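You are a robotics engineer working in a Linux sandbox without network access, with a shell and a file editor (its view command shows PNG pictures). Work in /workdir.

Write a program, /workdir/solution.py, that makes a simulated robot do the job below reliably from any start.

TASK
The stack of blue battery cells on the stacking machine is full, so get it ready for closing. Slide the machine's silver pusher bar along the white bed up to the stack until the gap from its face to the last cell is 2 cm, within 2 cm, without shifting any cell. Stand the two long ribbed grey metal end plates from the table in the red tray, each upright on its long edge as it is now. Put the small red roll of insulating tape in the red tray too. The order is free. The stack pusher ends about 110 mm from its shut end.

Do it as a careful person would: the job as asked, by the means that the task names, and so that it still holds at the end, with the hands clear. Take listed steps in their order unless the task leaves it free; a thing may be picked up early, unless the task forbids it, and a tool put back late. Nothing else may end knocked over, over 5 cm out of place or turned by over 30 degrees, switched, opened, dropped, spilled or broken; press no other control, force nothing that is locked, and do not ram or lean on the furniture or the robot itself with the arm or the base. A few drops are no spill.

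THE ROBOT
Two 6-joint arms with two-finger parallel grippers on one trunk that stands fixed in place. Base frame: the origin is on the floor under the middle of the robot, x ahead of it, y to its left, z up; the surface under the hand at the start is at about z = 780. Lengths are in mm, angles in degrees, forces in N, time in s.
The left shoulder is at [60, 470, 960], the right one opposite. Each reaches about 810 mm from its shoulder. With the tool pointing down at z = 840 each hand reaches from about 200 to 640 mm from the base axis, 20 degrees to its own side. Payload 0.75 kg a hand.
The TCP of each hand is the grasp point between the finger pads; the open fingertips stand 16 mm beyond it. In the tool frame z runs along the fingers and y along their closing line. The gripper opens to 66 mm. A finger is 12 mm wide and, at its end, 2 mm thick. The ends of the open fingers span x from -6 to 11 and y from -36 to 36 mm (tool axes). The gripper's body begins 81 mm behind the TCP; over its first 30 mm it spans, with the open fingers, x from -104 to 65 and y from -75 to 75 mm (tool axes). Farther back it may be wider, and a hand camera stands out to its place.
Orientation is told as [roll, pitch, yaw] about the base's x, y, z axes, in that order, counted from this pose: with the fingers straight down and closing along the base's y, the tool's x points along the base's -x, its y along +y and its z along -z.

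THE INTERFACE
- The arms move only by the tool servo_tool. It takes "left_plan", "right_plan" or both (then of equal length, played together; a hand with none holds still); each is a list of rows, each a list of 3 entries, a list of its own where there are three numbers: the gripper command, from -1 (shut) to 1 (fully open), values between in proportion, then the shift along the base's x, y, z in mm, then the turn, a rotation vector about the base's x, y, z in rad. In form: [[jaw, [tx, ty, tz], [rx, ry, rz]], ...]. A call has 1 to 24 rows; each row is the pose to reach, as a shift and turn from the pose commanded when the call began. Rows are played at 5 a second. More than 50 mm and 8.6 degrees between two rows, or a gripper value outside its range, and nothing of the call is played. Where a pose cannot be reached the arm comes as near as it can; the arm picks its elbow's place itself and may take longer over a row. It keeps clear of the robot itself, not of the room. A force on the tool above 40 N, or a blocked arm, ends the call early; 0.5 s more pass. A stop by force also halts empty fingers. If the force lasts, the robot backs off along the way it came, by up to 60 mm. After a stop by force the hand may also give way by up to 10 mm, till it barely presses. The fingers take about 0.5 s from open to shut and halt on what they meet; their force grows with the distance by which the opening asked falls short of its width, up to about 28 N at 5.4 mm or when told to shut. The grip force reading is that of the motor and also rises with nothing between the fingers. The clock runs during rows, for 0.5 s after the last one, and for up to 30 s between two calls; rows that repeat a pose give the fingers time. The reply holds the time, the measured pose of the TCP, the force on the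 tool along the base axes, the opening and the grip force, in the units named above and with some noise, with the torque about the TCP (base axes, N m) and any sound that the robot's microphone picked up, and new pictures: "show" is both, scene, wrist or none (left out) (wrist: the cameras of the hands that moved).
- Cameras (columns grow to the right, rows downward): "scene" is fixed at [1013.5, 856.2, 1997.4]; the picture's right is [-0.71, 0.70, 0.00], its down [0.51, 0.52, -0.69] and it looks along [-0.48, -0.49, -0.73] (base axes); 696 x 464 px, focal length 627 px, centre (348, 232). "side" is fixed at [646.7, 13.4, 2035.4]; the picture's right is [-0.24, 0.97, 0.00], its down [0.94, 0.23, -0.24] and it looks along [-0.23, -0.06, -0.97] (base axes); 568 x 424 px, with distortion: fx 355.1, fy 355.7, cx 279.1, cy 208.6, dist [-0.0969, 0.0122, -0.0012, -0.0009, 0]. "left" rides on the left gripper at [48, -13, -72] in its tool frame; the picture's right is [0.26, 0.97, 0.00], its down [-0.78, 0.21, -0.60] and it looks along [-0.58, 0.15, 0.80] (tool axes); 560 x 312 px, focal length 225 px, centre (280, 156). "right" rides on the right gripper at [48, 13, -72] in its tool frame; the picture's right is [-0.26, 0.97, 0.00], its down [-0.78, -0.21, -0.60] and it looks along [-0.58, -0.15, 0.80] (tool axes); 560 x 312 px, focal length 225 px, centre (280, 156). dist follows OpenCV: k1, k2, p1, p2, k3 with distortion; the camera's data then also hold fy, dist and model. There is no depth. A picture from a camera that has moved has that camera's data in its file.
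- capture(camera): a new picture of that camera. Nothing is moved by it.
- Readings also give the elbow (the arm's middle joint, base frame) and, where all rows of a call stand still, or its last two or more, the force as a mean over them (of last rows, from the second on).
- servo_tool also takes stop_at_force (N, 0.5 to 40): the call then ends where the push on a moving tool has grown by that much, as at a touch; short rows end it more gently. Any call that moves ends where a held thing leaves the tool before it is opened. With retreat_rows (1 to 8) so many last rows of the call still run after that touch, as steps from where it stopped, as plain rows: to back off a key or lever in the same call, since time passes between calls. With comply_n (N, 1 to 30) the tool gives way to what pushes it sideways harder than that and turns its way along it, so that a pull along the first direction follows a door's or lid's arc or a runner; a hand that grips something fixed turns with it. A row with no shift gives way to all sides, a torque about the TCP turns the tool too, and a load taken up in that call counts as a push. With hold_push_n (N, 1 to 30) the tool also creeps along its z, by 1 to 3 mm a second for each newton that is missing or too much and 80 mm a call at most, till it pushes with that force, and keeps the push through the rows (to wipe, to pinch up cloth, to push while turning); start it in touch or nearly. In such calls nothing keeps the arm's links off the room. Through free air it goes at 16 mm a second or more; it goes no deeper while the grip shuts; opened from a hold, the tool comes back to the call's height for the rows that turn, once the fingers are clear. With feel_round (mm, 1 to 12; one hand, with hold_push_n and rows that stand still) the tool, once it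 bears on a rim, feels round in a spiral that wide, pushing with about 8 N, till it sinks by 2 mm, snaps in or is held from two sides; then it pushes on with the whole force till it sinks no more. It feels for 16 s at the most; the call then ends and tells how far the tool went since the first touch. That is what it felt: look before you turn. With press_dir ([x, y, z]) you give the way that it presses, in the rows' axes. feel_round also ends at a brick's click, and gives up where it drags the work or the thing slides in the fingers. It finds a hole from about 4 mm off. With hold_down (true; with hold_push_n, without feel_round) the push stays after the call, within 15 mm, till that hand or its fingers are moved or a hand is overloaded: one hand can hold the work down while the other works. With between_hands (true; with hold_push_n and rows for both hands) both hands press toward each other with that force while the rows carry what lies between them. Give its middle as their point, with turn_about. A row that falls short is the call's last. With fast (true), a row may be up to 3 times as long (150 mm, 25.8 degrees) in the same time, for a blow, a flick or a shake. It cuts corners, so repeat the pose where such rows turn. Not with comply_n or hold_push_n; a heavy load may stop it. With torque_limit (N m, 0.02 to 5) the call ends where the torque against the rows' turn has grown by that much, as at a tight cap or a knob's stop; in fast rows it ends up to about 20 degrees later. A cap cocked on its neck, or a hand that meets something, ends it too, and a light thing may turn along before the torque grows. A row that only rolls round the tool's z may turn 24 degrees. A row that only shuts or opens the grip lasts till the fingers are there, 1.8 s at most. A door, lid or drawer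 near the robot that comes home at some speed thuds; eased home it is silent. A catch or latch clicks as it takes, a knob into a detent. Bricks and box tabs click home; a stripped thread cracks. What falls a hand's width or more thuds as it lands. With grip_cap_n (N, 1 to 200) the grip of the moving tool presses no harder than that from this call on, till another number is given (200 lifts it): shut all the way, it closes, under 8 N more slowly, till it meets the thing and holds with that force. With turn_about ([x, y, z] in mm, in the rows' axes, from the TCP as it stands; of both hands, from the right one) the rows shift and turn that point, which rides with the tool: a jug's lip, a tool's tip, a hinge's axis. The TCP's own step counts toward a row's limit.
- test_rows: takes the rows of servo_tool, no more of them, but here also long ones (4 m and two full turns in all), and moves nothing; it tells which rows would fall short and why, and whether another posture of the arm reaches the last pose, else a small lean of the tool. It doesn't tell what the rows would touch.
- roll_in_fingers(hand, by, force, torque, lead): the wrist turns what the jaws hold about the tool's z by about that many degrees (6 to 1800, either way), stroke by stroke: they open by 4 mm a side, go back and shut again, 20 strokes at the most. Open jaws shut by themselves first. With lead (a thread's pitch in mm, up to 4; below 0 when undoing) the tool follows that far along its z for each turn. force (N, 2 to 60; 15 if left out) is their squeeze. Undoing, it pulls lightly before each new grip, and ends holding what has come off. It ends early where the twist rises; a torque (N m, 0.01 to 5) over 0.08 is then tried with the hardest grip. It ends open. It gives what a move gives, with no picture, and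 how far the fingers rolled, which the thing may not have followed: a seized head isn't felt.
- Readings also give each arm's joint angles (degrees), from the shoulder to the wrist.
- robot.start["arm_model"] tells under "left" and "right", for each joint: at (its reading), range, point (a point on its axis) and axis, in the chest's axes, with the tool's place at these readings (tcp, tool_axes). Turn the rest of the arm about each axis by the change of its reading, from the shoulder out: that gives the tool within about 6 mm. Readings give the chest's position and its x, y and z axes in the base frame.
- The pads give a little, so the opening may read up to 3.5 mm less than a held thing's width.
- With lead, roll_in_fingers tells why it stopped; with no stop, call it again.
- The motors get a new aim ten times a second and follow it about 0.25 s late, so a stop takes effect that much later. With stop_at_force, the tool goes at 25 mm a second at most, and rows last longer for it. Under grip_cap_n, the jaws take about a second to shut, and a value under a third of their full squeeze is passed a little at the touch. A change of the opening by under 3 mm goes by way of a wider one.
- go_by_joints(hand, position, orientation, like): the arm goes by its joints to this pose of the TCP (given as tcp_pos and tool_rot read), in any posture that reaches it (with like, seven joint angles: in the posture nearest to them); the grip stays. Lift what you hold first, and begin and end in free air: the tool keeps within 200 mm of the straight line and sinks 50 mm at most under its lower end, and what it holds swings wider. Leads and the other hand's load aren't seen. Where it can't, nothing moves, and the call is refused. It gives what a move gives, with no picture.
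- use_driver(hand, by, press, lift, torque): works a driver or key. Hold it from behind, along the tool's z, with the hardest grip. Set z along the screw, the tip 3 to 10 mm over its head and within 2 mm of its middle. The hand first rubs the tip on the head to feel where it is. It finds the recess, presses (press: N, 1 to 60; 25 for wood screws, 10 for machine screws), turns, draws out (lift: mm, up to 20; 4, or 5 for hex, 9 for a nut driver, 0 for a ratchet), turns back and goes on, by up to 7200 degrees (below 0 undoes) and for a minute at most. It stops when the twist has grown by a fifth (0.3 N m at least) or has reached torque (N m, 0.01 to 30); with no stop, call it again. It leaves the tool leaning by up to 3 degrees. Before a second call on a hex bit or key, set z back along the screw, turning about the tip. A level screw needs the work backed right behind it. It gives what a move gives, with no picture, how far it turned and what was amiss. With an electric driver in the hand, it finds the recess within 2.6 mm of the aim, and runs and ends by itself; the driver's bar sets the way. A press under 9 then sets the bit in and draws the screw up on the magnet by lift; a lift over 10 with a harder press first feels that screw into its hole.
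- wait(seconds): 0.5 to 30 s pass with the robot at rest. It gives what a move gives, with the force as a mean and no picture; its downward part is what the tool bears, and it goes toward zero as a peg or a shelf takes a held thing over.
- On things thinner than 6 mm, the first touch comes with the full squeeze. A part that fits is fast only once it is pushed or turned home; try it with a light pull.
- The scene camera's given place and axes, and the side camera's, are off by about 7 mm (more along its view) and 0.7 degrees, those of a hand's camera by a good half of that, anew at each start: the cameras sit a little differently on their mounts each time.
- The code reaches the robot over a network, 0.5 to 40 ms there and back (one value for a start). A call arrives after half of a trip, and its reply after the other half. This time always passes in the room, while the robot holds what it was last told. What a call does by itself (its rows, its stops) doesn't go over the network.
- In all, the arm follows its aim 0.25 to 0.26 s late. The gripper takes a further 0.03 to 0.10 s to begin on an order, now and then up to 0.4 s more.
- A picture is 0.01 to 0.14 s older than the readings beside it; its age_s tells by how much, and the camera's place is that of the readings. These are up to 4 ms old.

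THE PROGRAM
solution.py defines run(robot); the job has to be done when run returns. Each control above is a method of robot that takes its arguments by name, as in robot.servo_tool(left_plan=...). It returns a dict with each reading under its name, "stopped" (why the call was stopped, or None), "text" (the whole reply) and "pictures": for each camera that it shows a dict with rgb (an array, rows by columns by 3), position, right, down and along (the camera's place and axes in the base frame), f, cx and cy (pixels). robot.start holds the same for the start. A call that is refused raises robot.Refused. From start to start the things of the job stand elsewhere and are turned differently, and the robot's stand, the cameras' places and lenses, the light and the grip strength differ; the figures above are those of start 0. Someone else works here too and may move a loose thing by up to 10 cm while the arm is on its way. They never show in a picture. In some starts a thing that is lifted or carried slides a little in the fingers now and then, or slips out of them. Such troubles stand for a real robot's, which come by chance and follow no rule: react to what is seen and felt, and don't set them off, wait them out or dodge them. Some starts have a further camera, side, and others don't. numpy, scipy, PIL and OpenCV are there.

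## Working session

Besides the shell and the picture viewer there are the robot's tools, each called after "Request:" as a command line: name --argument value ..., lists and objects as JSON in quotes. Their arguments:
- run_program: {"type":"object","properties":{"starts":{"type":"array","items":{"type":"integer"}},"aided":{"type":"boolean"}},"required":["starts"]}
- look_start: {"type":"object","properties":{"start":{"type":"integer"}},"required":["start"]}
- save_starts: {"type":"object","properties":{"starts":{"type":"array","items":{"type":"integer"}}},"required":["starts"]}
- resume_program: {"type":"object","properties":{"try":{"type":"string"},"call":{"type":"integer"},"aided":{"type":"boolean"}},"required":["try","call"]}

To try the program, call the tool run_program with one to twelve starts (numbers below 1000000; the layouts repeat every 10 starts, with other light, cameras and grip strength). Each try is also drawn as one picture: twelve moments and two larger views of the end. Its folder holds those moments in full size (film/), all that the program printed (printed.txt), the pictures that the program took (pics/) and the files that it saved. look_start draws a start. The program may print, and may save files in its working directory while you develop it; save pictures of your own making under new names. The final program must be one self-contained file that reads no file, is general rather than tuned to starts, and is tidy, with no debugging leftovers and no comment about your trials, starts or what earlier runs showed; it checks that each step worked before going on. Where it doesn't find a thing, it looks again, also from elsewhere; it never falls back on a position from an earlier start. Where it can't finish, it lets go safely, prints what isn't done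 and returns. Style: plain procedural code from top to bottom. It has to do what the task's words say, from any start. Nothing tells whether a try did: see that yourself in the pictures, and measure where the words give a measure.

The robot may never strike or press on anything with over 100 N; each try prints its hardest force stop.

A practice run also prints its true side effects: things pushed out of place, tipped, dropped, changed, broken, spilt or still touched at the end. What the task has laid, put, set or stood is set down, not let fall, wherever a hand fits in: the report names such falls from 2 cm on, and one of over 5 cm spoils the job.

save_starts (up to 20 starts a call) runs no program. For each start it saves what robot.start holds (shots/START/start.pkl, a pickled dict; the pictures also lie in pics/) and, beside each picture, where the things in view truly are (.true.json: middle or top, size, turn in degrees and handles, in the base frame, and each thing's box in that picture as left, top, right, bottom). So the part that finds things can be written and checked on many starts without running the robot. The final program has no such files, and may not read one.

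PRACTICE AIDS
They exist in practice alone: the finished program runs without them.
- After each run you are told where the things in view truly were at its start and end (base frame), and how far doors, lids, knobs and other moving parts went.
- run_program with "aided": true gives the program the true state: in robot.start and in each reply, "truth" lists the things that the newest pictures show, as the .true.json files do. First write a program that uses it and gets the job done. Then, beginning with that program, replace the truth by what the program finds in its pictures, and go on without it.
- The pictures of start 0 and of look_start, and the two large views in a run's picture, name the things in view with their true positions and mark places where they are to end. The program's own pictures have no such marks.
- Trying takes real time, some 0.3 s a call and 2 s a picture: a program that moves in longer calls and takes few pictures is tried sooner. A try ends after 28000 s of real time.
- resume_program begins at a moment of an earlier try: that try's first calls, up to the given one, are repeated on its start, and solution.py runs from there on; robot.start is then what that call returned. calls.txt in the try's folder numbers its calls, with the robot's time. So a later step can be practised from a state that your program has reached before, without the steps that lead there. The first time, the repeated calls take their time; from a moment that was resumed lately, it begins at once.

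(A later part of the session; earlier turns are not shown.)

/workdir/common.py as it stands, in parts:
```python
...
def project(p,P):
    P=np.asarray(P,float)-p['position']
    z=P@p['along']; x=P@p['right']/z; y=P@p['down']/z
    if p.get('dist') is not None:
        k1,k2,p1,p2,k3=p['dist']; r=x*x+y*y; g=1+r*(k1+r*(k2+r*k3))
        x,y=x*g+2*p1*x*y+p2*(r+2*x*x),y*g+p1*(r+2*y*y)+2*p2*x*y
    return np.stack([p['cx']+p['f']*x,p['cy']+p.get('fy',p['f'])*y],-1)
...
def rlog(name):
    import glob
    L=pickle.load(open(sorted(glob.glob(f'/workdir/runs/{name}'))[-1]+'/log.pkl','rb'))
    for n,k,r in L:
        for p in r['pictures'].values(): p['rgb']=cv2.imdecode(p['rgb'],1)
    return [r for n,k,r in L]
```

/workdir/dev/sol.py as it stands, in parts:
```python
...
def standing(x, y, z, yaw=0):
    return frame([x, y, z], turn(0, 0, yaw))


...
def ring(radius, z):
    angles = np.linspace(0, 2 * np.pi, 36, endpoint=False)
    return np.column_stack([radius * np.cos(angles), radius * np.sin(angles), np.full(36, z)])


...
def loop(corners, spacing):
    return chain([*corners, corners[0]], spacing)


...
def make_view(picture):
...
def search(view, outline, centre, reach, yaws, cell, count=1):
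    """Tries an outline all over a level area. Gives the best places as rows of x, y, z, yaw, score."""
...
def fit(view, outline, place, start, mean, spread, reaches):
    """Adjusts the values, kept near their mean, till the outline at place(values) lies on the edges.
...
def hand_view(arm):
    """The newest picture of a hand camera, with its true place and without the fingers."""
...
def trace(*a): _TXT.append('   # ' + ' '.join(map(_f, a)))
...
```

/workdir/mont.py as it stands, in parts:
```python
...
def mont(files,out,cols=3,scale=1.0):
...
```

```bash
cd /workdir && cat dev/p3_job.py dev/p4_push.py dev/p5_run.py dev/dbg.py build.sh common.py mont.py
```

```text
# ---------------------------------------------------------------- room for the fingers

def in_tray(tray, pose):
    return (abs(seen_from(tray, pose[:3, 3])[:2]) < TRAY_HALF).all()


def finger_room(tool, opening, tray, plates=()):
    """How near the outer sides of the fingers come to the tray's walls and to the plates."""
    back = np.linspace(0, 80, 17)
    points = apply(tool, np.vstack([
        np.column_stack([2 + edge * (5 + 0.3 * back), side * (opening / 2 + 2 + 0.45 * back), 15 - back])
        for edge in (-1, 1) for side in (-1, 1)]))
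    local = seen_from(tray, points)
    beside = abs((abs(local[:, :2]) - TRAY_HALF).max(1) + TRAY_WALL / 2) - TRAY_WALL / 2
    room = np.maximum(beside, local[:, 2] - TRAY_HEIGHT).min()
    for plate in plates:
        local = seen_from(plate, points)
        beside = (abs(local[:, :2]) - PLATE_HALF).max(1)
        room = min(room, np.maximum(beside, local[:, 2] - PLATE_HEIGHT).min())
    return room


# ---------------------------------------------------------------- holding things

def check_hold(arm):
    """Looks at what the hand holds and notes how it now sits in the fingers. Gives the picture."""
    load, view = arm["load"], look(arm)
    if abs(reading(arm, "opening") - load["width"]) > 6:
        raise Trouble(f"the {load['name']} is not between the fingers")
    tool = true_pose(arm)

    def slid(values):
        return frame(values[:3], turn(*values[3:])) @ load["pose"]

    fits = []
    for x, z, swing in sorted(box((0, -7, 7), (0, 6, 12), (0, -6, 6, -12, 12)), key=np.linalg.norm):
        fits.append(fit(view, load["outline"], lambda values: tool @ slid(values), [x, 0, z, 0, swing, 0],
                        np.zeros(6), [8, 2, 8, 1.5, 8, 1.5], (10, 6, 3, 2)))
        if fits[-1][1] > 0.75:
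            break
    values, match, _ = max(fits, key=lambda each: each[1])
    trace("hold", values, match, len(fits))  #DBG
    if match > 0.45:
        load["pose"] = slid(values)
    trace("held at", apply(tool @ load["pose"], [0, 0, load["body"][:, 2].mean()]), heading((tool @ load["pose"])[:, 0]), tilt_of(tool @ load["pose"]))  #DBG
    blank_out(view, apply(tool @ load["pose"], 1.03 * load["body"]))
    return view


def lowest_point(arm, tool):
    return apply(tool @ arm["load"]["pose"], arm["load"]["body"])[:, 2].min()


def with_load_at(arm, tool, z):
    """The tool pose, raised or lowered so that the lowest point of the load is at that height."""
    return raised(tool, z - lowest_point(arm, tool))


def pick_up(arm, thing, grip, load):
    """Lowers the fingers round a thing, shuts them and lifts it a little."""
    if creep(arm, grip) > 6:
        raise Trouble(f"the fingers met something on the way down to the {load['name']}")
    arm["load"] = dict(load, pose=np.linalg.inv(true_pose(arm)) @ thing)
    set_jaws(arm, 0, grip_cap_n=200)
    check_hold(arm)
    creep(arm, raised(grip, 15))
    check_hold(arm)


def let_go(arm, opening):
    set_jaws(arm, opening)
    arm["load"] = None
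    creep(arm, raised(true_pose(arm), 45), 15)


def put_down_safely(arm):
    """After a failed step: lowers what is still held till it bears, and opens the fingers."""
    if arm["load"] is not None and reading(arm, "opening") > 2:
        creep(arm, with_load_at(arm, true_pose(arm), arm["table"] - 2), 8)
        let_go(arm, min(FULL_OPENING, reading(arm, "opening") + 14))
    arm["load"] = None


# ---------------------------------------------------------------- the tape

def toward_left_arm(tray):
    """The tray's pose, turned so that its y points to the side that the left arm reaches best."""
    return tray if seen_from(tray, [60, 470, 0])[1] > 0 else tray @ standing(0, 0, 0, 180)


def seek_tape(arm, world):
    """Looks for the tape where the fixed cameras suggest, then all over the table."""
    tray, spots = tray_pose(arm, world), []
    view = fixed_view(arm["robot"])
    for outline in (tape_outline, core_outline):
        found = search(view, outline, [400, 0, TABLE_Z], (250, 600), [0], 2)[0]
        trace("scene tape", found)  #DBG
        if found[4] > 0.55:
            spots.append(found[:2])
    spots += [tray[:2, 3], *box((330, 480), (-150, -320, -490), [0])[:, :2]]
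    for spot in spots:
        point = np.array([*spot, TABLE_Z])
        tape = find_tape(arm, look_at(arm, point, 210, bearing(arm, point)), tray, spot, 220)
        if tape is not None:
            return tape
    raise Trouble("the tape is not found")


def tape_grip(arm, tape, side, lean, tray, plates=()):
    """The best way to pinch the roll's wall with the finger of that side in the hole, and its merit."""
    best, ahead = (-np.inf, None), bearing(arm, tape[:3, 3])
    for swing in range(-90, 91, 15):
        grip = tool_at(tape[:3, 3] + [0, 0, 19], 0, -lean, ahead + swing) @ standing(-2, -22.5 * side, 0)
        if reachable(arm, grip, 10) and reachable(arm, raised(grip, 75), 10):
            merit = min(finger_room(grip, 34, tray, plates), 20) - abs(swing) / 30 - lean / 5
            best = max(best, (merit, grip), key=lambda each: each[0])
    return best


def tape_place(arm, side, lean, tray):
    """The best tool pose to set the tape down by the tray's far wall, and its merit."""
    spots = [toward_left_arm(tray) @ standing(along, -52, TRAY_WALL) for along in (-100, -50, 0, 50, 100)]
    spots.sort(key=lambda spot: np.linalg.norm(spot[:3, 3] - arm["shoulder"]))
    return max((tape_grip(arm, spot, side, lean, tray) for spot in spots), key=lambda each: each[0])


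def stow_tape(arm, world):
    """One try at putting the tape in the tray. Tells whether it was there already."""
    tape, tray = seek_tape(arm, world), tray_pose(arm, world)
    if in_tray(tray, tape) and seen_from(toward_left_arm(tray), tape[:3, 3])[1] < -38:
        world["tape_in_tray"] = seen_from(toward_left_arm(tray), tape[:3, 3])
        return True
    ways = {(side, lean): tape_grip(arm, tape, side, lean, tray)[0] + tape_place(arm, side, lean, tray)[0]
            for side in (1, -1) for lean in (0, 10, 20, 30)}
    side, lean = max(ways, key=ways.get)
    trace("tape way", side, lean, ways[side, lean])  #DBG
    if ways[side, lean] == -np.inf:
        raise Trouble("the tape or the tray is out of reach")
    grip = tape_grip(arm, tape, side, lean, tray)[1]
    move(arm, raised(grip, 90))
    arm["opening"] = 34
    move(arm, raised(grip, 55), 0.4)
    close_up = find_tape(arm, look(arm), tray, tape[:3, 3], 16)
    if close_up is None:
        raise Trouble("the tape has moved")
    grip = standing(*(close_up - tape)[:3, 3]) @ grip
    pick_up(arm, close_up, grip, {"name": "tape", "outline": core_outline, "body": TAPE_BODY, "width": 14})

    carry_z = arm["table"] + TRAY_HEIGHT + 18
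    creep(arm, with_load_at(arm, grip, carry_z), 30)
    for _ in range(3):
        place = tape_place(arm, side, lean, tray)[1]
        if place is None:
            raise Trouble("the tray is out of reach")
        move(arm, with_load_at(arm, place, carry_z + 6), 0.5)
        before, tray = tray, tray_pose(arm, world)
        if np.allclose(before, tray):
            break
    check_hold(arm)
    creep(arm, with_load_at(arm, place, tray[2, 3] + TRAY_WALL + 15), 20)
    check_hold(arm)
    if creep(arm, with_load_at(arm, place, tray[2, 3] + TRAY_WALL - 1), 8) > 12:
        raise Trouble("the tape does not come down to the tray's floor")
    let_go(arm, 30)
    return False


# ---------------------------------------------------------------- the end plates

def seek_plates(arm, world, count):
    """Looks over the table, from one place after another, for upright plates outside the tray."""
    tray, plates = tray_pose(arm, world), []
    for x, y, yaw in ((340, 410, -90), (400, 420, 0), (440, 400, -70), (380, 560, 0), (400, 260, -30)):
        view = look_at(arm, np.array([x, y, TABLE_Z + PLATE_HEIGHT]), 250, yaw)
        for plate in find_plates(arm, view, [x, y], 190):
            if not in_tray(tray, plate) and all(apart(plate, other) > 24 for other in plates):
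                plates.append(plate)
        if len(plates) >= count:
            break
    if not plates:
        raise Trouble("no upright end plate is found on the table")
    return plates


def plates_in_tray(arm, world):
    """The poses of the plates that stand in the tray."""
    tray = toward_left_arm(tray_pose(arm, world))
    middle = apply(tray, [0, 40, PLATE_HEIGHT])
    ahead = bearing(arm, middle)
    along = ahead + wrap(heading(tray[:, 0]) - ahead, 180)
    view = look_at(arm, middle, 220, along)
    yaws = along + np.append(np.arange(-30, 31, 2), np.arange(150, 211, 2))
    return [plate for plate in find_plates(arm, view, tray[:3, 3], 100, yaws, TRAY_WALL) if in_tray(tray, plate)]


def plate_grip(end, lean):
    """The tool's pose in the frame of a plate that it grips across the middle."""
    return tool_at([0, 0, PLATE_HEIGHT - 24], 0, lean, end) @ standing(-2, 0, -8)


def plan_plate(arm, plate, slot):
    """Chooses a grip that the arm can bring from the plate to its slot with little turning."""
    ways = {}
    for end, lean, flip in itertools.product((0, 180), (0, -10, 10, -20, 20, -30, 30), (0, 180)):
        pick, place = plate @ plate_grip(end, lean), slot @ standing(0, 0, 0, flip) @ plate_grip(end, lean)
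        if all(reachable(arm, raised(pose, up), 12) for pose in (pick, place) for up in (0, 100)):
            first, last = (tool_angles(arm, pose)[2] for pose in (pick, place))
            ways[end, lean] = min(ways.get((end, lean), np.inf),
                                  abs(last - first) + 4 * abs(lean) + abs(first + 45) / 2 + abs(last + 45) / 2)
    if not ways:
        raise Trouble("an end plate or the tray is out of reach")
    trace("plate way", min(ways, key=ways.get))  #DBG
    return plate_grip(*min(ways, key=ways.get))


def over_slot(arm, slot, z):
    """The tool pose that holds the plate upright over its slot, with its foot at that height."""
    poses = [with_load_at(arm, slot @ standing(0, 0, 0, flip) @ np.linalg.inv(arm["load"]["pose"]), z)
             for flip in (0, 180)]
    poses = [pose for pose in poses if reachable(arm, pose)]
    if not poses:
        raise Trouble("the tray is out of reach")
    now = tool_angles(arm, true_pose(arm))[2]
    return min(poses, key=lambda pose: abs(tool_angles(arm, pose)[2] - now) + abs(tool_angles(arm, pose)[2] + 45) / 2)


def tray_below(arm, view, tray):
    """The tray's pose, corrected by the parts of its rim that show past the held plate."""
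    start = [*tray[:3, 3], heading(tray[:, 0])]
    values, match, shown = refine(arm, view, tray_outline, start, (2, 2, 1, 2, 0.7, 0.7, 0.3), (8, 4, 2))
    trace("tray below", values, values[:4] - start, match, shown)  #DBG
    return standing(*values[:4]) if match > 0.5 else tray


def stow_plate(arm, world):
    """One try at standing one more plate in the tray. Tells whether both were there already."""
    stowed = plates_in_tray(arm, world)
    if len(stowed) == 2:
        return True
    plates = seek_plates(arm, world, 2 - len(stowed))
    tray = toward_left_arm(tray_pose(arm, world))
    slot = standing(0, 66 if stowed else 10, TRAY_WALL)
    plate = max(plates, key=lambda each: each[0, 3])
    grip = plan_plate(arm, plate, tray @ slot)
    travel(arm, raised(plate @ grip, 100))
    arm["opening"] = 42
    move(arm, raised(plate @ grip, 55), 0.4)
    close_up = find_plates(arm, look(arm), plate[:3, 3], 14, heading(plate[:, 0]) + np.arange(-6, 7))
    if not close_up:
        raise Trouble("the end plate has moved")
    plate = close_up[0]
    pick_up(arm, plate, plate @ grip, {"name": "end plate", "outline": plate_outline, "body": PLATE_BODY, "width": 26})

    carry_z = arm["table"] + PLATE_HEIGHT + 18
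    creep(arm, with_load_at(arm, plate @ grip, carry_z), 25)
    for _ in range(3):
        move(arm, over_slot(arm, tray @ slot, carry_z + 8), 0.5)
        before, tray = tray, toward_left_arm(tray_pose(arm, world))
        if np.allclose(before, tray):
            break
    for height in (TRAY_HEIGHT + 14, TRAY_HEIGHT - 20, TRAY_WALL - 2):
        below = tray_below(arm, check_hold(arm), tray)
        creep(arm, over_slot(arm, below @ slot, tray[2, 3] + height), 10)
    check_hold(arm)
    trace("foot", lowest_point(arm, true_pose(arm)) - tray[2, 3] - TRAY_WALL)  #DBG
    let_go(arm, 42)
    return False


def close_pusher(arm, world):
    for p, pitch, yaw in (([480, 230, 1110], -10, -15), ([560, 210, 1100], -20, -15), ([600, 150, 1060], -35, -20), ([560, 130, 1070], -25, -15), ([640, 300, 1030], -45, 0)):
        pose = tool_at(p, 0, pitch, yaw)
        trace("machine", p, reachable(arm, pose))
        if reachable(arm, pose):
            move(arm, pose)
            look(arm)
    return True


# ---------------------------------------------------------------- the job

def keep_trying(step, arm, world, tries):
    """Repeats a step till it finds its work done. Gives None then, else what went wrong last."""
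    trouble = "it could not be confirmed"
    for _ in range(tries):
        try:
            put_down_safely(arm)
            if arm["scene_offset"] is None:
                calibrate_on_tray(arm, world)
            if step(arm, world):
                return None
        except (Trouble, arm["robot"].Refused) as error:
            trouble = str(error)
            trace("TROUBLE", step.__name__, trouble)  #DBG
    return trouble


def run(robot):
    left, right = new_arm(robot, "left"), new_arm(robot, "right")
    world = {"scene_tray": None}
    calibrate_mount(left)
    calibrate_mount(right)
    for name, step, arm, tries in (("putting the tape in the tray", stow_tape, right, 6),
                                   ("standing the end plates in the tray", stow_plate, left, 6),
                                   ("sliding the pusher up to the stack", close_pusher, left, 4)):
        trouble = keep_trying(step, arm, world, tries)
        if trouble:
            print(f"Not done: {name} ({trouble}).")
        put_down_safely(arm)
        park(arm)


# ---- development wrapper
import pickle as _pk, traceback as _tb
np.set_printoptions(precision=1, suppress=True, linewidth=200)
_LOG, _TXT = [], []
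def _f(a):
    if isinstance(a, (float, np.floating)): return '%.2f' % a
    if isinstance(a, np.ndarray): return '[' + ' '.join(('%.2f' if abs(x) < 1 else '%.1f') % x for x in a.ravel()) + ']'
    return str(a)
def trace(*a): _TXT.append('   # ' + ' '.join(map(_f, a)))
def dbg_fit(view, found, matches, shown): dbg_fit.last = (view, found, matches, shown)
class _Robot:
    def __init__(s, r): s.r = r; s.start = r.start; s.Refused = r.Refused; s.keep('start', {}, r.start)
    def keep(s, name, k, r):
        q = dict(r); q['pictures'] = {c: dict(p, rgb=cv2.imencode('.png', p['rgb'])[1]) for c, p in (r.get('pictures') or {}).items()}
        _LOG.append((name, k, q))
    def __getattr__(s, name):
        def call(**k):
            r = getattr(s.r, name)(**k); s.keep(name, k, r)
            h = 'left' if 'left_plan' in k else 'right' if 'right_plan' in k else None
            t = f'{len(_LOG)-1} '
            if h:
                p = np.array(r[h + '_tcp_pos'])
                t += f"{h[0]} t{r['clock']:.0f} d{_f(np.array(k[h+'_plan'][-1][1]).round())} p{_f(p)} r{_f(np.array(r[h+'_tool_rot']))} F{np.round(r[h+'_wrist_force']).astype(int)} o{r[h+'_opening']}".replace('.00', '').replace('.0 ', ' ')
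                if r.get('pictures'):
                    t += ' PIC'
                    tt = [u for u in r.get('truth', []) if u['name'] in ('ribbed end plate', 'insulating tape')]
                    if tt:
                        u = min(tt, key=lambda u: np.linalg.norm(p - u['centre'])); t += f" TRUE {u['name'][-5:]} {u['centre']} {u['yaw']} {u['tilt']}"
                t += ' '.join(' !' + l for l in r['text'].split('\n') if not l.startswith(('left_', 'right_', 'chest', 'clock', 'left joints', 'right joints')))
            else: t += name + ' ' + str(k)
            _TXT.append(t)
            return r
        return call
_run = run
def run(robot):
    try: _run(_Robot(robot))
    except Exception: _TXT.append(_tb.format_exc()); print(_TXT[-1][-600:])
    finally:
        _pk.dump(_LOG, open('log.pkl', 'wb')); open('trace.txt', 'w').write('\n'.join(_TXT) + '\n')
#!/bin/bash
# build.sh [final]
cd /workdir
cat dev/p[1-9]_*.py dev/dbg.py > dev/sol.py
if [ "$1" = final ]; then cat dev/p[1-9]_*.py | grep -v '#DBG' > solution.py; else cp dev/sol.py solution.py; fi
python3 -c "import ast;ast.parse(open('solution.py').read())" && wc -l solution.py
import pickle,json,glob,numpy as np,cv2
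def load(i):
    s=pickle.load(open(f'/workdir/shots/{i}/start.pkl','rb'))
    th=[]
    for f in sorted(glob.glob(f'/workdir/shots/{i}/pics/*.true.json')):
        for t in json.load(open(f))['things']:
            if not any(t['name']==u['name'] and t.get('centre')==u.get('centre') for u in th): th.append(t)
    return s,th
def project(p,P):
    P=np.asarray(P,float)-p['position']
    z=P@p['along']; x=P@p['right']/z; y=P@p['down']/z
    if p.get('dist') is not None:
        k1,k2,p1,p2,k3=p['dist']; r=x*x+y*y; g=1+r*(k1+r*(k2+r*k3))
        x,y=x*g+2*p1*x*y+p2*(r+2*x*x),y*g+p1*(r+2*y*y)+2*p2*x*y
    return np.stack([p['cx']+p['f']*x,p['cy']+p.get('fy',p['f'])*y],-1)
def ortho(p,z,x0,x1,y0,y1,res=1.0):
    X,Y=np.meshgrid(np.arange(x0,x1,res),np.arange(y0,y1,res),indexing='ij')
    uv=project(p,np.stack([X,Y,np.full_like(X,z,dtype=float)],-1)).astype(np.float32)-0.5
    return cv2.remap(p['rgb'],uv[...,0],uv[...,1],cv2.INTER_CUBIC)
def grid(im,x0,y0,res,step=50):
    im=im[:,:,::-1].copy()
    for x in range(int(np.ceil(x0/step))*step,int(x0+im.shape[0]*res),step):
        r=int((x-x0)/res); cv2.line(im,(0,r),(8,r),(0,255,255)); cv2.putText(im,str(x),(10,r+4),0,.35,(0,255,255))
        for y in range(int(np.ceil(y0/step))*step,int(y0+im.shape[1]*res),step):
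            cv2.circle(im,(int((y-y0)/res),r),1,(0,255,255),-1)
    for y in range(int(np.ceil(y0/step))*step,int(y0+im.shape[1]*res),step):
        c=int((y-y0)/res); cv2.line(im,(c,0),(c,8),(0,255,255)); cv2.putText(im,str(y),(c-10,20),0,.35,(0,255,255))
    return im
def runlog(name): return pickle.load(open(f'/workdir/runs/{name}/log.pkl','rb'))
def rlog(name):
    import glob
    L=pickle.load(open(sorted(glob.glob(f'/workdir/runs/{name}'))[-1]+'/log.pkl','rb'))
    for n,k,r in L:
        for p in r['pictures'].values(): p['rgb']=cv2.imdecode(p['rgb'],1)
    return [r for n,k,r in L]
import sys,glob,cv2,numpy as np
def mont(files,out,cols=3,scale=1.0):
    ims=[]
    for f in files:
        im=cv2.imread(f) if isinstance(f,str) else f
        if ims: im=cv2.resize(im,ims[0].shape[1::-1],interpolation=cv2.INTER_CUBIC)
        else: im=cv2.resize(im,None,fx=scale,fy=scale,interpolation=cv2.INTER_CUBIC if scale>1 else cv2.INTER_AREA)
        if isinstance(f,str): cv2.putText(im,f.split('/')[-1][:-4],(5,im.shape[0]-6),0,.5,(0,255,255),1)
        ims.append(im)
    while len(ims)%cols: ims.append(ims[0]*0)
    cv2.imwrite(out,np.vstack([np.hstack(ims[k:k+cols]) for k in range(0,len(ims),cols)]))
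if __name__=='__main__':
    mont(sys.argv[3:],'/workdir/pics/a.png',int(sys.argv[1]),float(sys.argv[2]))
```

```bash
cd /workdir && ls runs runs/004_start0 && grep -n -E "tape|PIC" runs/004_start0/trace.txt | head -60 | cut -c1-220
```

```text
runs:
002_start0
003_start0
003_start2
003_start9
004_start0
004_start9

runs/004_start0:
calls.txt
film
film.png
log.pkl
pics
printed.txt
solution.py
trace.txt
6:3 r t5 d[0 0 0] p[302.6 4.3 1005.6] r[0.10 -4.8 59.1] F[-12 -22  -7] o65.9 PIC TRUE  tape [390.0, -147.0, 789.0] 17.0 0
13:   # scene tape [402.0 -140.0 780.0 0.00 0.98]
14:   # scene tape [402.0 -142.0 780.0 0.00 0.97]
16:8 r t8 d[0 0 0] p[345.6 -151.5 965.8] r[-0.80 22.2 45.5] F[14 16  0] o65.9 PIC TRUE  tape [390.0, -147.0, 789.0] 17.0 0
17:   # tape tape_outline [388.0 -144.0 782.1 0.00 0.98] [387.7 -143.5 780.7 8.0 -0.09 0.01 -0.01] 0.63 1.00
18:   # tape tape_outline [406.0 -186.0 782.1 0.00 0.15] [407.1 -186.8 782.2 0.00 0.02 -0.01 0.00] 0.08 1.00
19:   # tape core_outline [386.0 -144.0 786.1 0.00 0.99] [384.6 -144.2 788.3 -0.01 0.02 0.26 -0.00] 0.75 1.00
20:   # tape core_outline [396.0 -18.0 786.1 0.00 0.29] [395.4 -19.8 786.1 0.00 0.02 -0.00 0.00] 0.17 1.00
22:10 r t9 d[0 0 0] p[345.1 -153.5 965.9] r[-0.70 22.4 45.5] F[14 18  1] o65.9 PIC TRUE  tape [390.0, -147.0, 789.0] 17.0 0
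23:   # tape tape_outline [388.0 -144.0 782.1 0.00 0.98] [389.1 -143.2 778.1 -2.9 -0.03 -0.21 0.00] 0.61 1.00
24:   # tape tape_outline [412.0 -184.0 782.1 0.00 0.15] [412.5 -185.0 782.1 0.00 0.04 0.02 0.00] 0.07 1.00
25:   # tape core_outline [386.0 -144.0 786.1 0.00 0.99] [384.6 -144.3 788.1 -0.02 -0.00 0.24 0.00] 0.75 1.00
26:   # tape core_outline [414.0 -18.0 786.1 0.00 0.28] [414.0 -18.6 786.2 0.00 0.00 0.01 0.00] 0.06 1.00
28:12 r t12 d[0 0 0] p[301.8 6.5 936.9] r[-0.20 -3.6 61.8] F[ -6 -14   1] o65.9 PIC TRUE  tape [390.0, -147.0, 789.0] 17.0 0
29:   # tape tape_outline [596.2 195.5 782.1 0.00 0.21] [595.0 195.1 782.2 -0.00 -0.03 0.03 -0.00] 0.20 1.00
30:   # tape tape_outline [372.2 273.5 782.1 0.00 0.19] [373.8 273.6 782.3 0.00 -0.14 0.01 0.00] 0.18 1.00
31:   # tape core_outline [370.2 267.5 786.1 0.00 0.43] [372.3 268.3 786.3 0.00 -0.09 0.03 0.00] 0.36 1.00
32:   # tape core_outline [204.2 111.5 786.1 0.00 0.43] [203.5 112.9 786.4 -0.00 -0.08 -0.03 0.00] 0.17 1.00
34:14 r t14 d[0 0 0] p[273.8 -167 971.2] r[-0.80 21.9 51.6] F[ 8 13  0] o65.9 PIC TRUE  tape [390.0, -147.0, 789.0] 17.0 0
35:   # tape tape_outline [386.0 -144.0 782.1 0.00 0.98] [385.5 -144.4 781.3 4.4 -0.10 -0.05 -0.00] 0.62 1.00
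36:   # tape tape_outline [424.0 -174.0 782.1 0.00 0.14] [423.4 -175.0 781.9 0.06 0.07 -0.01 0.00] 0.13 0.82
37:   # tape core_outline [384.0 -144.0 786.1 0.00 0.99] [379.1 -145.5 789.1 -0.14 -0.21 0.86 0.00] 1.00 1.00
40:   # tape way 1 10 28.82
43:18 r t18 d[0 0 0] p[396.1 -160.8 866.2] r[-0.80 -9.8 47.6] F[0 1 6] o34.0 PIC TRUE  tape [390.0, -147.0, 789.0] 17.0 0
44:   # tape tape_outline [391.1 -149.5 782.1 0.00 0.80] [390.3 -150.8 783.6 2.6 -0.26 -0.11 -0.00] 0.48 0.88
45:   # tape tape_outline [377.1 -153.5 782.1 0.00 0.10] [377.6 -154.3 782.0 0.00 -0.03 0.01 -0.00] 0.06 0.70
46:   # tape core_outline [389.1 -151.5 786.1 0.00 0.95] [388.0 -151.8 789.7 0.02 -0.26 -0.04 -0.00] 1.00 1.00
53:25 r t24 d[0 0 0] p[405.9 -166.7 807.8] r[-0.80 -9.7 47.7] F[-6 -4  3] o13.5 PIC TRUE  tape [388.0, -149.0, 790.0] 23.0 0
60:30 r t29 d[0 0 0] p[405.5 -166.1 824.2] r[-0.30 -7.1 47.6] F[  0   0 -10] o13.4 PIC TRUE  tape [387.0, -149.0, 806.0] 22.0 1
71:38 r t37 d[0 0 0] p[308.2 65.3 873.1] r[0.30 -9 83.5] F[-12 -23  -2] o13.4 PIC TRUE  tape [283.0, 70.0, 855.0] 57.0 1
81:46 r t44 d[0 0 0] p[311.3 70 827.6] r[0.40 -8.9 83.8] F[4 7 3] o13.4 PIC TRUE  tape [286.0, 75.0, 809.0] 58.0 1
102:   # scene tape [292.0 74.0 780.0 0.00 0.39]
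103:   # scene tape [292.0 74.0 780.0 0.00 0.91]
106:66 r t62 d[0 0 0] p[225.2 -4.7 941.7] r[-0.20 7.5 68.9] F[ 9 23  0] o65.6 PIC TRUE  tape [285.0, 70.0, 793.0] 58.0 0
107:   # tape tape_outline [254.0 56.0 782.1 0.00 0.28] [252.5 55.8 783.5 -0.25 -0.15 0.07 -0.00] 0.16 1.00
108:   # tape tape_outline [284.0 72.0 782.1 0.00 0.26] [282.9 70.8 783.3 0.00 -0.25 0.10 -0.00] 0.24 1.00
109:   # tape core_outline [284.0 70.0 786.1 0.00 0.89] [282.7 67.5 787.3 -0.01 -0.23 0.32 0.00] 0.64 1.00
110:   # tape core_outline [374.0 264.0 786.1 0.00 0.45] [375.1 265.6 786.2 0.00 -0.05 0.06 0.00] 0.39 1.00
112:68 r t64 d[0 0 0] p[298.3 7.4 935.8] r[-0.50 -3.5 62.2] F[ -9 -17  -2] o65.6 PIC TRUE  tape [285.0, 70.0, 793.0] 58.0 0
113:   # tape tape_outline [294.2 51.5 782.1 0.00 0.24] [294.1 49.8 783.7 -0.00 -0.15 -0.07 -0.00] 0.18 1.00
114:   # tape tape_outline [288.2 69.5 782.1 0.00 0.22] [286.8 68.7 783.0 0.87 -0.42 -0.07 -0.00] 0.31 0.93
115:   # tape core_outline [284.2 69.5 786.1 0.00 0.68] [284.0 67.3 787.4 -0.01 -0.22 -0.12 -0.00] 0.52 0.92
116:   # tape core_outline [204.2 111.5 786.1 0.00 0.42] [205.1 109.7 786.3 -0.00 -0.06 -0.07 -0.00] 0.11 1.00
118:70 r t66 d[0 0 0] p[271.8 -165.9 971.4] r[-0.90 22 51.5] F[ 6 10 -3] o65.6 PIC TRUE  tape [285.0, 70.0, 793.0] 58.0 0
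119:   # tape tape_outline [378.0 32.0 782.1 0.00 0.11] [375.8 33.8 782.2 -0.00 -0.02 -0.02 -0.00] 0.03 1.00
120:   # tape tape_outline [410.0 26.0 782.1 0.00 0.10] [412.4 25.5 782.1 -0.01 -0.00 0.02 0.00] 0.04 1.00
121:   # tape core_outline [418.0 -24.0 786.1 0.00 0.29] [416.9 -27.6 786.1 0.00 0.05 -0.01 0.00] 0.17 1.00
122:   # tape core_outline [334.0 -10.0 786.1 0.00 0.28] [332.5 -12.9 786.1 0.00 0.04 -0.01 -0.00] 0.11 1.00
124:72 r t68 d[0 0 0] p[270.6 -316.2 976.2] r[-1.1 21.6 30.7] F[11  9  0] o65.6 PIC TRUE  tape [285.0, 70.0, 793.0] 58.0 0
125:   # tape tape_outline [318.0 -228.0 782.1 0.00 0.00] [318.0 -228.0 782.1 0.00 0.00 0.00 0.00] 0.00 0.89
126:   # tape tape_outline [314.0 -210.0 782.1 0.00 0.00] [314.0 -210.0 782.1 0.00 0.00 0.00 0.00] 0.00 0.63
127:   # tape core_outline [324.0 -250.0 786.1 0.00 0.00] [324.0 -250.0 786.1 0.00 0.00 0.00 0.00] 0.00 1.00
128:   # tape core_outline [316.0 -236.0 786.1 0.00 0.00] [316.0 -236.0 786.1 0.00 0.00 0.00 0.00] 0.00 1.00
130:74 r t70 d[0 0 0] p[281.4 -454 979.0] r[-0.80 20.7 -2.5] F[13  1  2] o65.6 PIC TRUE  tape [285.0, 70.0, 793.0] 58.0 0
131:   # tape tape_outline [252.0 -308.0 782.1 0.00 0.00] [252.0 -308.0 782.1 0.00 0.00 0.00 0.00] 0.00 0.89
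132:   # tape tape_outline [206.0 -288.0 782.1 0.00 0.00] [206.0 -288.0 782.1 0.00 0.00 0.00 0.00] 0.00 0.13
133:   # tape core_outline [248.0 -318.0 786.1 0.00 0.01] [248.0 -318.0 786.1 0.00 0.00 0.00 0.00] 0.00 1.00
134:   # tape core_outline [254.0 -302.0 786.1 0.00 0.01] [254.0 -302.0 786.1 0.00 0.00 0.00 0.00] 0.00 1.00
136:76 r t73 d[0 0 0] p[405.2 -170.1 971.1] r[-0.60 15.7 38.8] F[-17 -14  -5] o65.6 PIC TRUE  tape [285.0, 70.0, 793.0] 58.0 0
137:   # tape tape_outline [540.0 32.0 782.1 0.00 0.18] [538.1 33.7 782.1 -0.97 -0.07 -0.06 -0.00] 0.18 0.97
```

```bash
cd /workdir && cat > dev/t5.py <<'E'
import sys; sys.path[:0]=['/workdir','/workdir/dev']
from common import rlog
from mont import mont
import sol, numpy as np, cv2
L=rlog('004_start0')
ims=[]
for i,c in ((8,(390,-147,795)),(18,(390,-147,795)),(66,(285,70,800)),(68,(285,70,800))):
    p=L[i]['pictures']['right']; v=sol.make_view(p)
    u=sol.project(v,np.array(c,float)).astype(int)
    r=80
    im=cv2.copyMakeBorder(p['rgb'][:,:,::-1],r,r,r,r,0)[u[1]:u[1]+2*r,u[0]:u[0]+2*r]
    ch=cv2.copyMakeBorder(np.clip(v['channels']['red']*300,0,255).astype(np.uint8),r,r,r,r,0)[u[1]:u[1]+2*r,u[0]:u[0]+2*r]
    ims+=[im,cv2.cvtColor(ch,8)]
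mont(ims,'pics/a.png',4,2.5)
E
python3 dev/t5.py
```

```text
(no output)
```

View /workdir/pics/a.png

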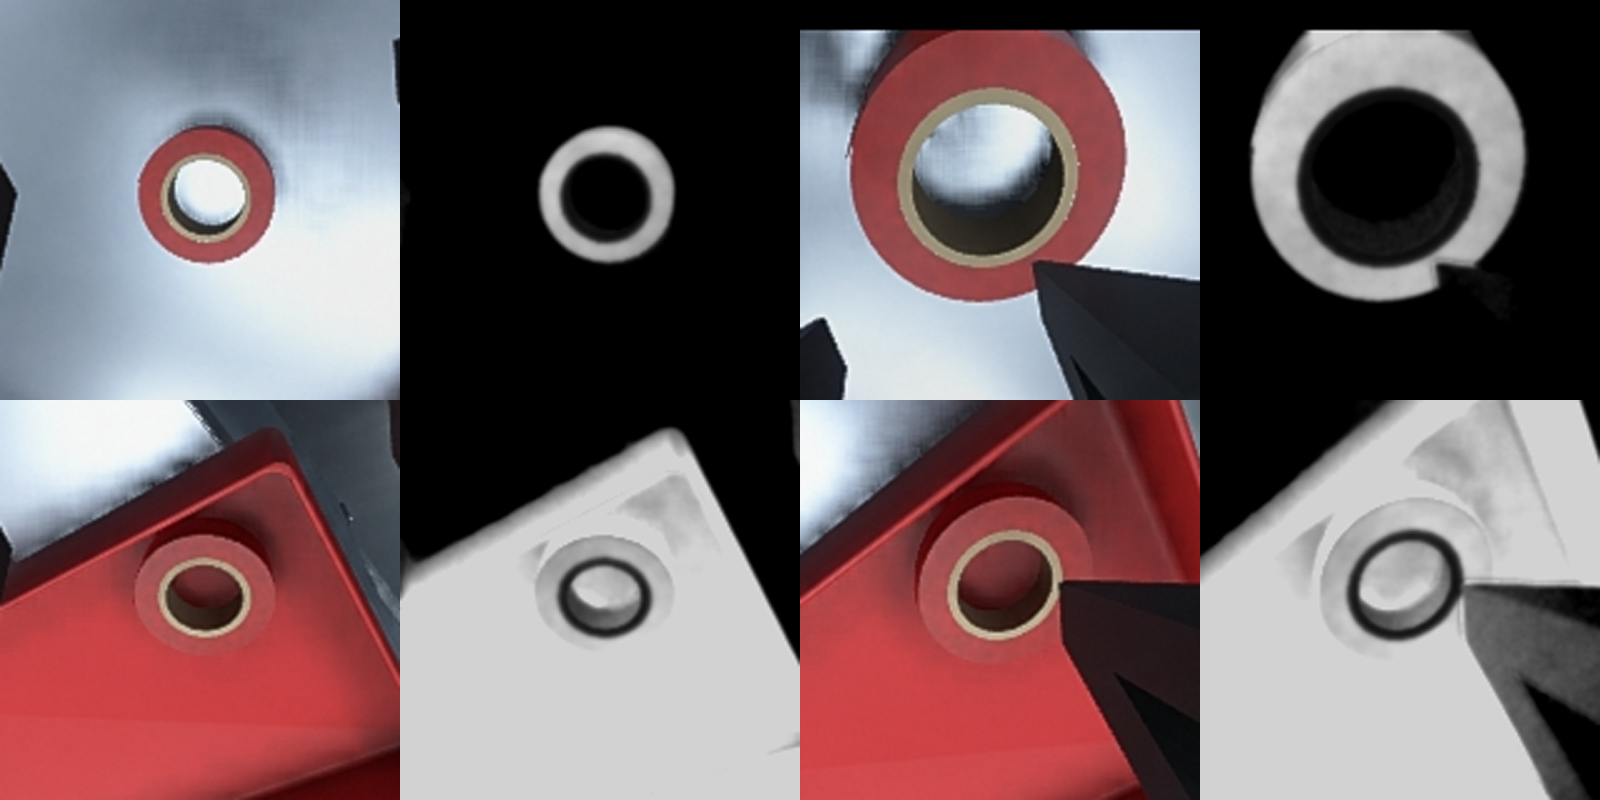

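```bash
cd /workdir && cat > dev/t5.py <<'E'
import sys; sys.path[:0]=['/workdir','/workdir/dev']
from common import rlog
import sol, numpy as np, cv2, re
from sol import *
for run in ('004_start0','004_start9'):
    L=rlog(run); T=open(f'runs/{run}/trace.txt').read()
    def arr(s): return np.array([float(x) for x in s.split()])
    mount=arr(re.findall(r'mount right \[(.*?)\]',T)[-1]); cal=arr(re.findall(r'calibrate right \[(.*?)\]',T)[-1])
    print(mount,cal)
    n=0
    for i,r in enumerate(L):
        if i and 'right' in r['pictures'] and r['right_opening']>30:
            t=[u for u in r.get('truth',[]) if u['name']=='insulating tape']
            if not t: continue
            arm=dict(hand='right',reply=r,mount=mount,skew=cal[4:],table=cal[2])
            v=hand_view(arm); c=np.array(t[0]['centre'])-[0,0,9.5]
            f=search(v,core_outline,c,20,[0],2)[0]
            if f[4]<0.6: continue
            out=[]
            for R in (20,31):
                def place(q):
                    P=standing(q[0],q[1],c[2]); P[:2,:2]*=q[2]/R; return P
                ol=lambda eye:{'red':loop(ring(R,19)[::(1 if R<25 else -1)],9)}
                q,m,s=fit(v,ol,place,[f[0],f[1],R],[f[0],f[1],R],[20,20,10],(4,2,2))
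                out.append((q.round(1),round(m,2)))
            print(i,c,out, np.linalg.norm(v['pose'][:3,3]-c).round())
            n+=1
            if n>7: break
E
python3 dev/t5.py
```

```text
[-5.5  0.6  4. ] [394.2 107.5 782.1 172.1   0.9  -0.   -1.9]
8 [ 390.  -147.   779.5] [(array([ 388.3, -143.2,   20.9]), np.float64(1.0)), (array([ 387.3, -143.2,   31. ]), np.float64(1.0))] 273.0
10 [ 390.  -147.   779.5] [(array([ 388.2, -143.2,   21. ]), np.float64(1.0)), (array([ 387.1, -143.1,   31.1]), np.float64(1.0))] 274.0
14 [ 390.  -147.   779.5] [(array([ 387.6, -143.7,   20.7]), np.float64(1.0)), (array([ 386.4, -143.9,   30.8]), np.float64(0.69))] 304.0
18 [ 390.  -147.   779.5] [(array([ 391.4, -148. ,   21. ]), np.float64(1.0)), (array([ 391.2, -148.1,   31.2]), np.float64(0.81))] 158.0
66 [285.   70.  783.5] [(array([285. ,  71.8,  21.1]), np.float64(1.0)), (array([285.6,  74.1,  30.5]), np.float64(0.06))] 267.0
68 [285.   70.  783.5] [(array([285.3,  71. ,  21.1]), np.float64(1.0)), (array([284.1,  66.2,  32. ]), np.float64(0.29))] 240.0
84 [285.   70.  783.5] [(array([284.5,  71.9,  21. ]), np.float64(1.0)), (array([287.6,  69. ,  30.5]), np.float64(0.08))] 284.0
86 [285.   70.  783.5] [(array([285. ,  70.8,  21.1]), np.float64(1.0)), (array([283.6,  66.1,  31.8]), np.float64(0.31))] 240.0
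[-0.4  1.7 -1.7] [402.1  28.8 785.   17.7   2.1   1.4  -0.3]
8 [ 367.  -217.   779.5] [(array([ 367.4, -212.7,   20.9]), np.float64(1.0)), (array([ 366.3, -212.8,   30.6]), np.float64(0.92))] 298.0
12 [ 367.  -217.   779.5] [(array([ 366.7, -213.9,   20.8]), np.float64(1.0)), (array([ 365.8, -213.7,   31. ]), np.float64(1.0))] 184.0
52 [323.  -53.  783.5] [(array([323.5, -46.5,  21.1]), np.float64(1.0)), (array([319. , -49.3,  30.5]), np.float64(0.31))] 287.0
54 [323.  -53.  783.5] [(array([321.8, -46.2,  20.9]), np.float64(1.0)), (array([319.3, -47. ,  31.7]), np.float64(0.08))] 263.0
56 [323.  -53.  783.5] [(array([325.8, -45.5,  21.5]), np.float64(1.0)), (array([320.5, -53.3,  30.7]), np.float64(0.36))] 312.0
62 [323.  -53.  783.5] [(array([322.7, -42.7,  21.6]), np.float64(1.0)), (array([321.4, -46. ,  31.1]), np.float64(0.23))] 312.0
70 [323.  -53.  783.5] [(array([323.5, -46. ,  21.2]), np.float64(1.0)), (array([317.1, -49.9,  29.3]), np.float64(0.22))] 298.0
72 [323.  -53.  783.5] [(array([321.8, -45.9,  21. ]), np.float64(1.0)), (array([320. , -47.2,  31.8]), np.float64(0.14))] 265.0
```

```bash
cd /workdir && tail -22 runs/004_start0/trace.txt | cut -c1-200; cat > dev/t6.py <<'E'
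import sys; sys.path[:0]=['/workdir','/workdir/dev']
from common import rlog
from mont import mont
ims=[]
for run in ('004_start0','004_start9'):
    L=rlog(run)
    I=[i for i,r in enumerate(L) if 'left' in r['pictures']][-5:]
    print(I)
    ims.append([L[i]['pictures']['left']['rgb'][:,:,::-1] for i in I])
mont([x for p in zip(*ims) for x in p],'pics/a.png',2,1.2)
for t in L[I[-3]]['truth']: print(t)
E
python3 dev/t6.py | cut -c1-420
```

```text
275 l t278 d[-4 3 18.0] p[397.1 167.1 902.5] r[-1.9 4.2 -9.7] F[-1  0 -9] o41.8
276 l t279 d[-62 -49 142.0] p[340.2 116.4 1059.7] r[-2.6 21.2 -10.1] F[-15  16  -9] o65.9
277 l t280 d[0 0 0] p[340 116.5 1060.5] r[-2.6 21.3 -10.2] F[-18  18 -11] o65.9 PIC TRUE plate [391.0, 112.0, 820.0] 81.0 0
   # plate? [398.8 160.9 784.9 -10.0 0.89] [400.9 163.2 782.5 -10.0 0.44 -0.34 -0.00] 0.95 1.00
   # plate? [390.8 106.9 784.9 -10.0 0.78] [391.8 107.5 782.7 -9.2 0.05 -0.14 -0.00] 0.97 1.00
   # plate? [398.8 130.9 784.9 172.0 0.59] [399.2 130.2 785.2 172.3 -0.04 0.03 -0.00] 0.44 1.00
   # plate? [382.8 134.9 784.9 172.0 0.57] [385.9 133.5 784.0 172.7 0.04 -0.15 -0.00] 0.33 1.00
   # plate? [368.8 138.9 784.9 170.0 0.57] [372.1 140.7 785.5 169.8 -0.05 0.13 0.00] 0.42 1.00
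   # plate? [400.8 182.9 784.9 -10.0 0.56] [399.4 183.9 785.9 -10.0 -0.07 0.20 -0.00] 0.27 1.00
278 l t282 d[-48 315 36.0] p[295.6 428.5 1099.4] r[-2.8 2.6 -1.6] F[10 -2  8] o65.9
   # machine [480, 230, 1110] True
279 l t284 d[190 -200 10.0] p[482.2 232 1109.2] r[-3.2 -8.3 -15.5] F[-17  10 -13] o65.9
280 l t285 d[0 0 0] p[483.8 230.5 1109.5] r[-3.2 -8.5 -15.5] F[-19  12 -13] o65.9 PIC TRUE plate [399.0, 165.0, 820.0] 80.0 0
   # machine [560, 210, 1100] False
   # machine [600, 150, 1060] True
281 l t286 d[120 -80 -50.0] p[601 152.9 1054.9] r[-3.7 -32.7 -19.0] F[-22  15  -9] o65.9
282 l t287 d[0 0 0] p[602.5 151.8 1054.6] r[-3.6 -33 -19.1] F[-22  15  -9] o65.9 PIC TRUE plate [399.0, 165.0, 820.0] 80.0 0
   # machine [560, 130, 1070] False
   # machine [640, 300, 1030] True
283 l t289 d[40 150 -30.0] p[643.4 298 1005.0] r[-2.4 -40.7 -0.20] F[21 -8  2] o65.9
284 l t289 d[0 0 0] p[643.3 298.9 1005.4] r[-2.5 -40.8 0] F[ 21 -10   2] o65.9 PIC TRUE plate [399.0, 165.0, 820.0] 80.0 0
285 l t292 d[-350 130 70.0] p[296.9 427.3 1099.4] r[-2.6 1.9 -1.4] F[ 9 -3  5] o65.9
[267, 277, 280, 282, 284]
[263, 266, 268, 270, 272]
{'name': 'stack pusher', 'centre': [788.0, 301.0, 899.0], 'handles': [[730.0, 308.0, 952.0]], 'moves': 'slides', 'axis': [0.0, -1.0, 0.0], 'now': -150.0, 'shut_open': [90.0, -500.0]}
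{'name': 'ribbed end plate', 'centre': [378.0, 81.0, 820.0], 'size': [26.0, 300.0, 72.0], 'yaw': 108.0, 'tilt': 0, 'foot_top_z': [784.0, 856.0]}
{'name': 'reject tray', 'centre': [404.0, 22.0, 805.0], 'size': [330.0, 200.0, 50.0], 'yaw': 19.0, 'tilt': 0, 'foot_top_z': [780.0, 830.0]}
{'name': 'ribbed end plate', 'centre': [395.0, 29.0, 820.0], 'size': [26.0, 300.0, 72.0], 'yaw': -71.0, 'tilt': 0, 'foot_top_z': [784.0, 856.0]}
{'name': 'insulating tape', 'centre': [323.0, -53.0, 793.0], 'size': [62.0, 62.0, 19.0], 'yaw': 57.0, 'tilt': 0, 'foot_top_z': [784.0, 803.0]}
{'name': 'pusher back button', 'centre': [560.0, -430.0, 832.0], 'handles': [[560.0, -430.0, 838.0]], 'moves': 'slides', 'axis': [0.0, 0.0, -1.0], 'now': -0.0, 'shut_open': [0.0, 5.0]}
{'name': 'stack press button', 'centre': [560.0, -485.0, 832.0], 'handles': [[560.0, -485.0, 838.0]], 'moves': 'slides', 'axis': [0.0, 0.0, -1.0], 'now': -0.0, 'shut_open': [0.0, 5.0]}
{'name': 'cell call button', 'centre': [560.0, -540.0, 832.0], 'handles': [[560.0, -540.0, 838.0]], 'moves': 'slides', 'axis': [0.0, 0.0, -1.0], 'now': -0.0, 'shut_open': [0.0, 5.0]}
{'name': 'clamp switch', 'centre': [560.0, -608.0, 838.0], 'handles': [[560.0, -608.0, 844.0]], 'moves': 'turns', 'axis': [0.0, 0.0, -1.0], 'pivot': [560.0, -608.0, 825.0], 'now': -45.0, 'shut_open': [-45.0, 45.0]}
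```

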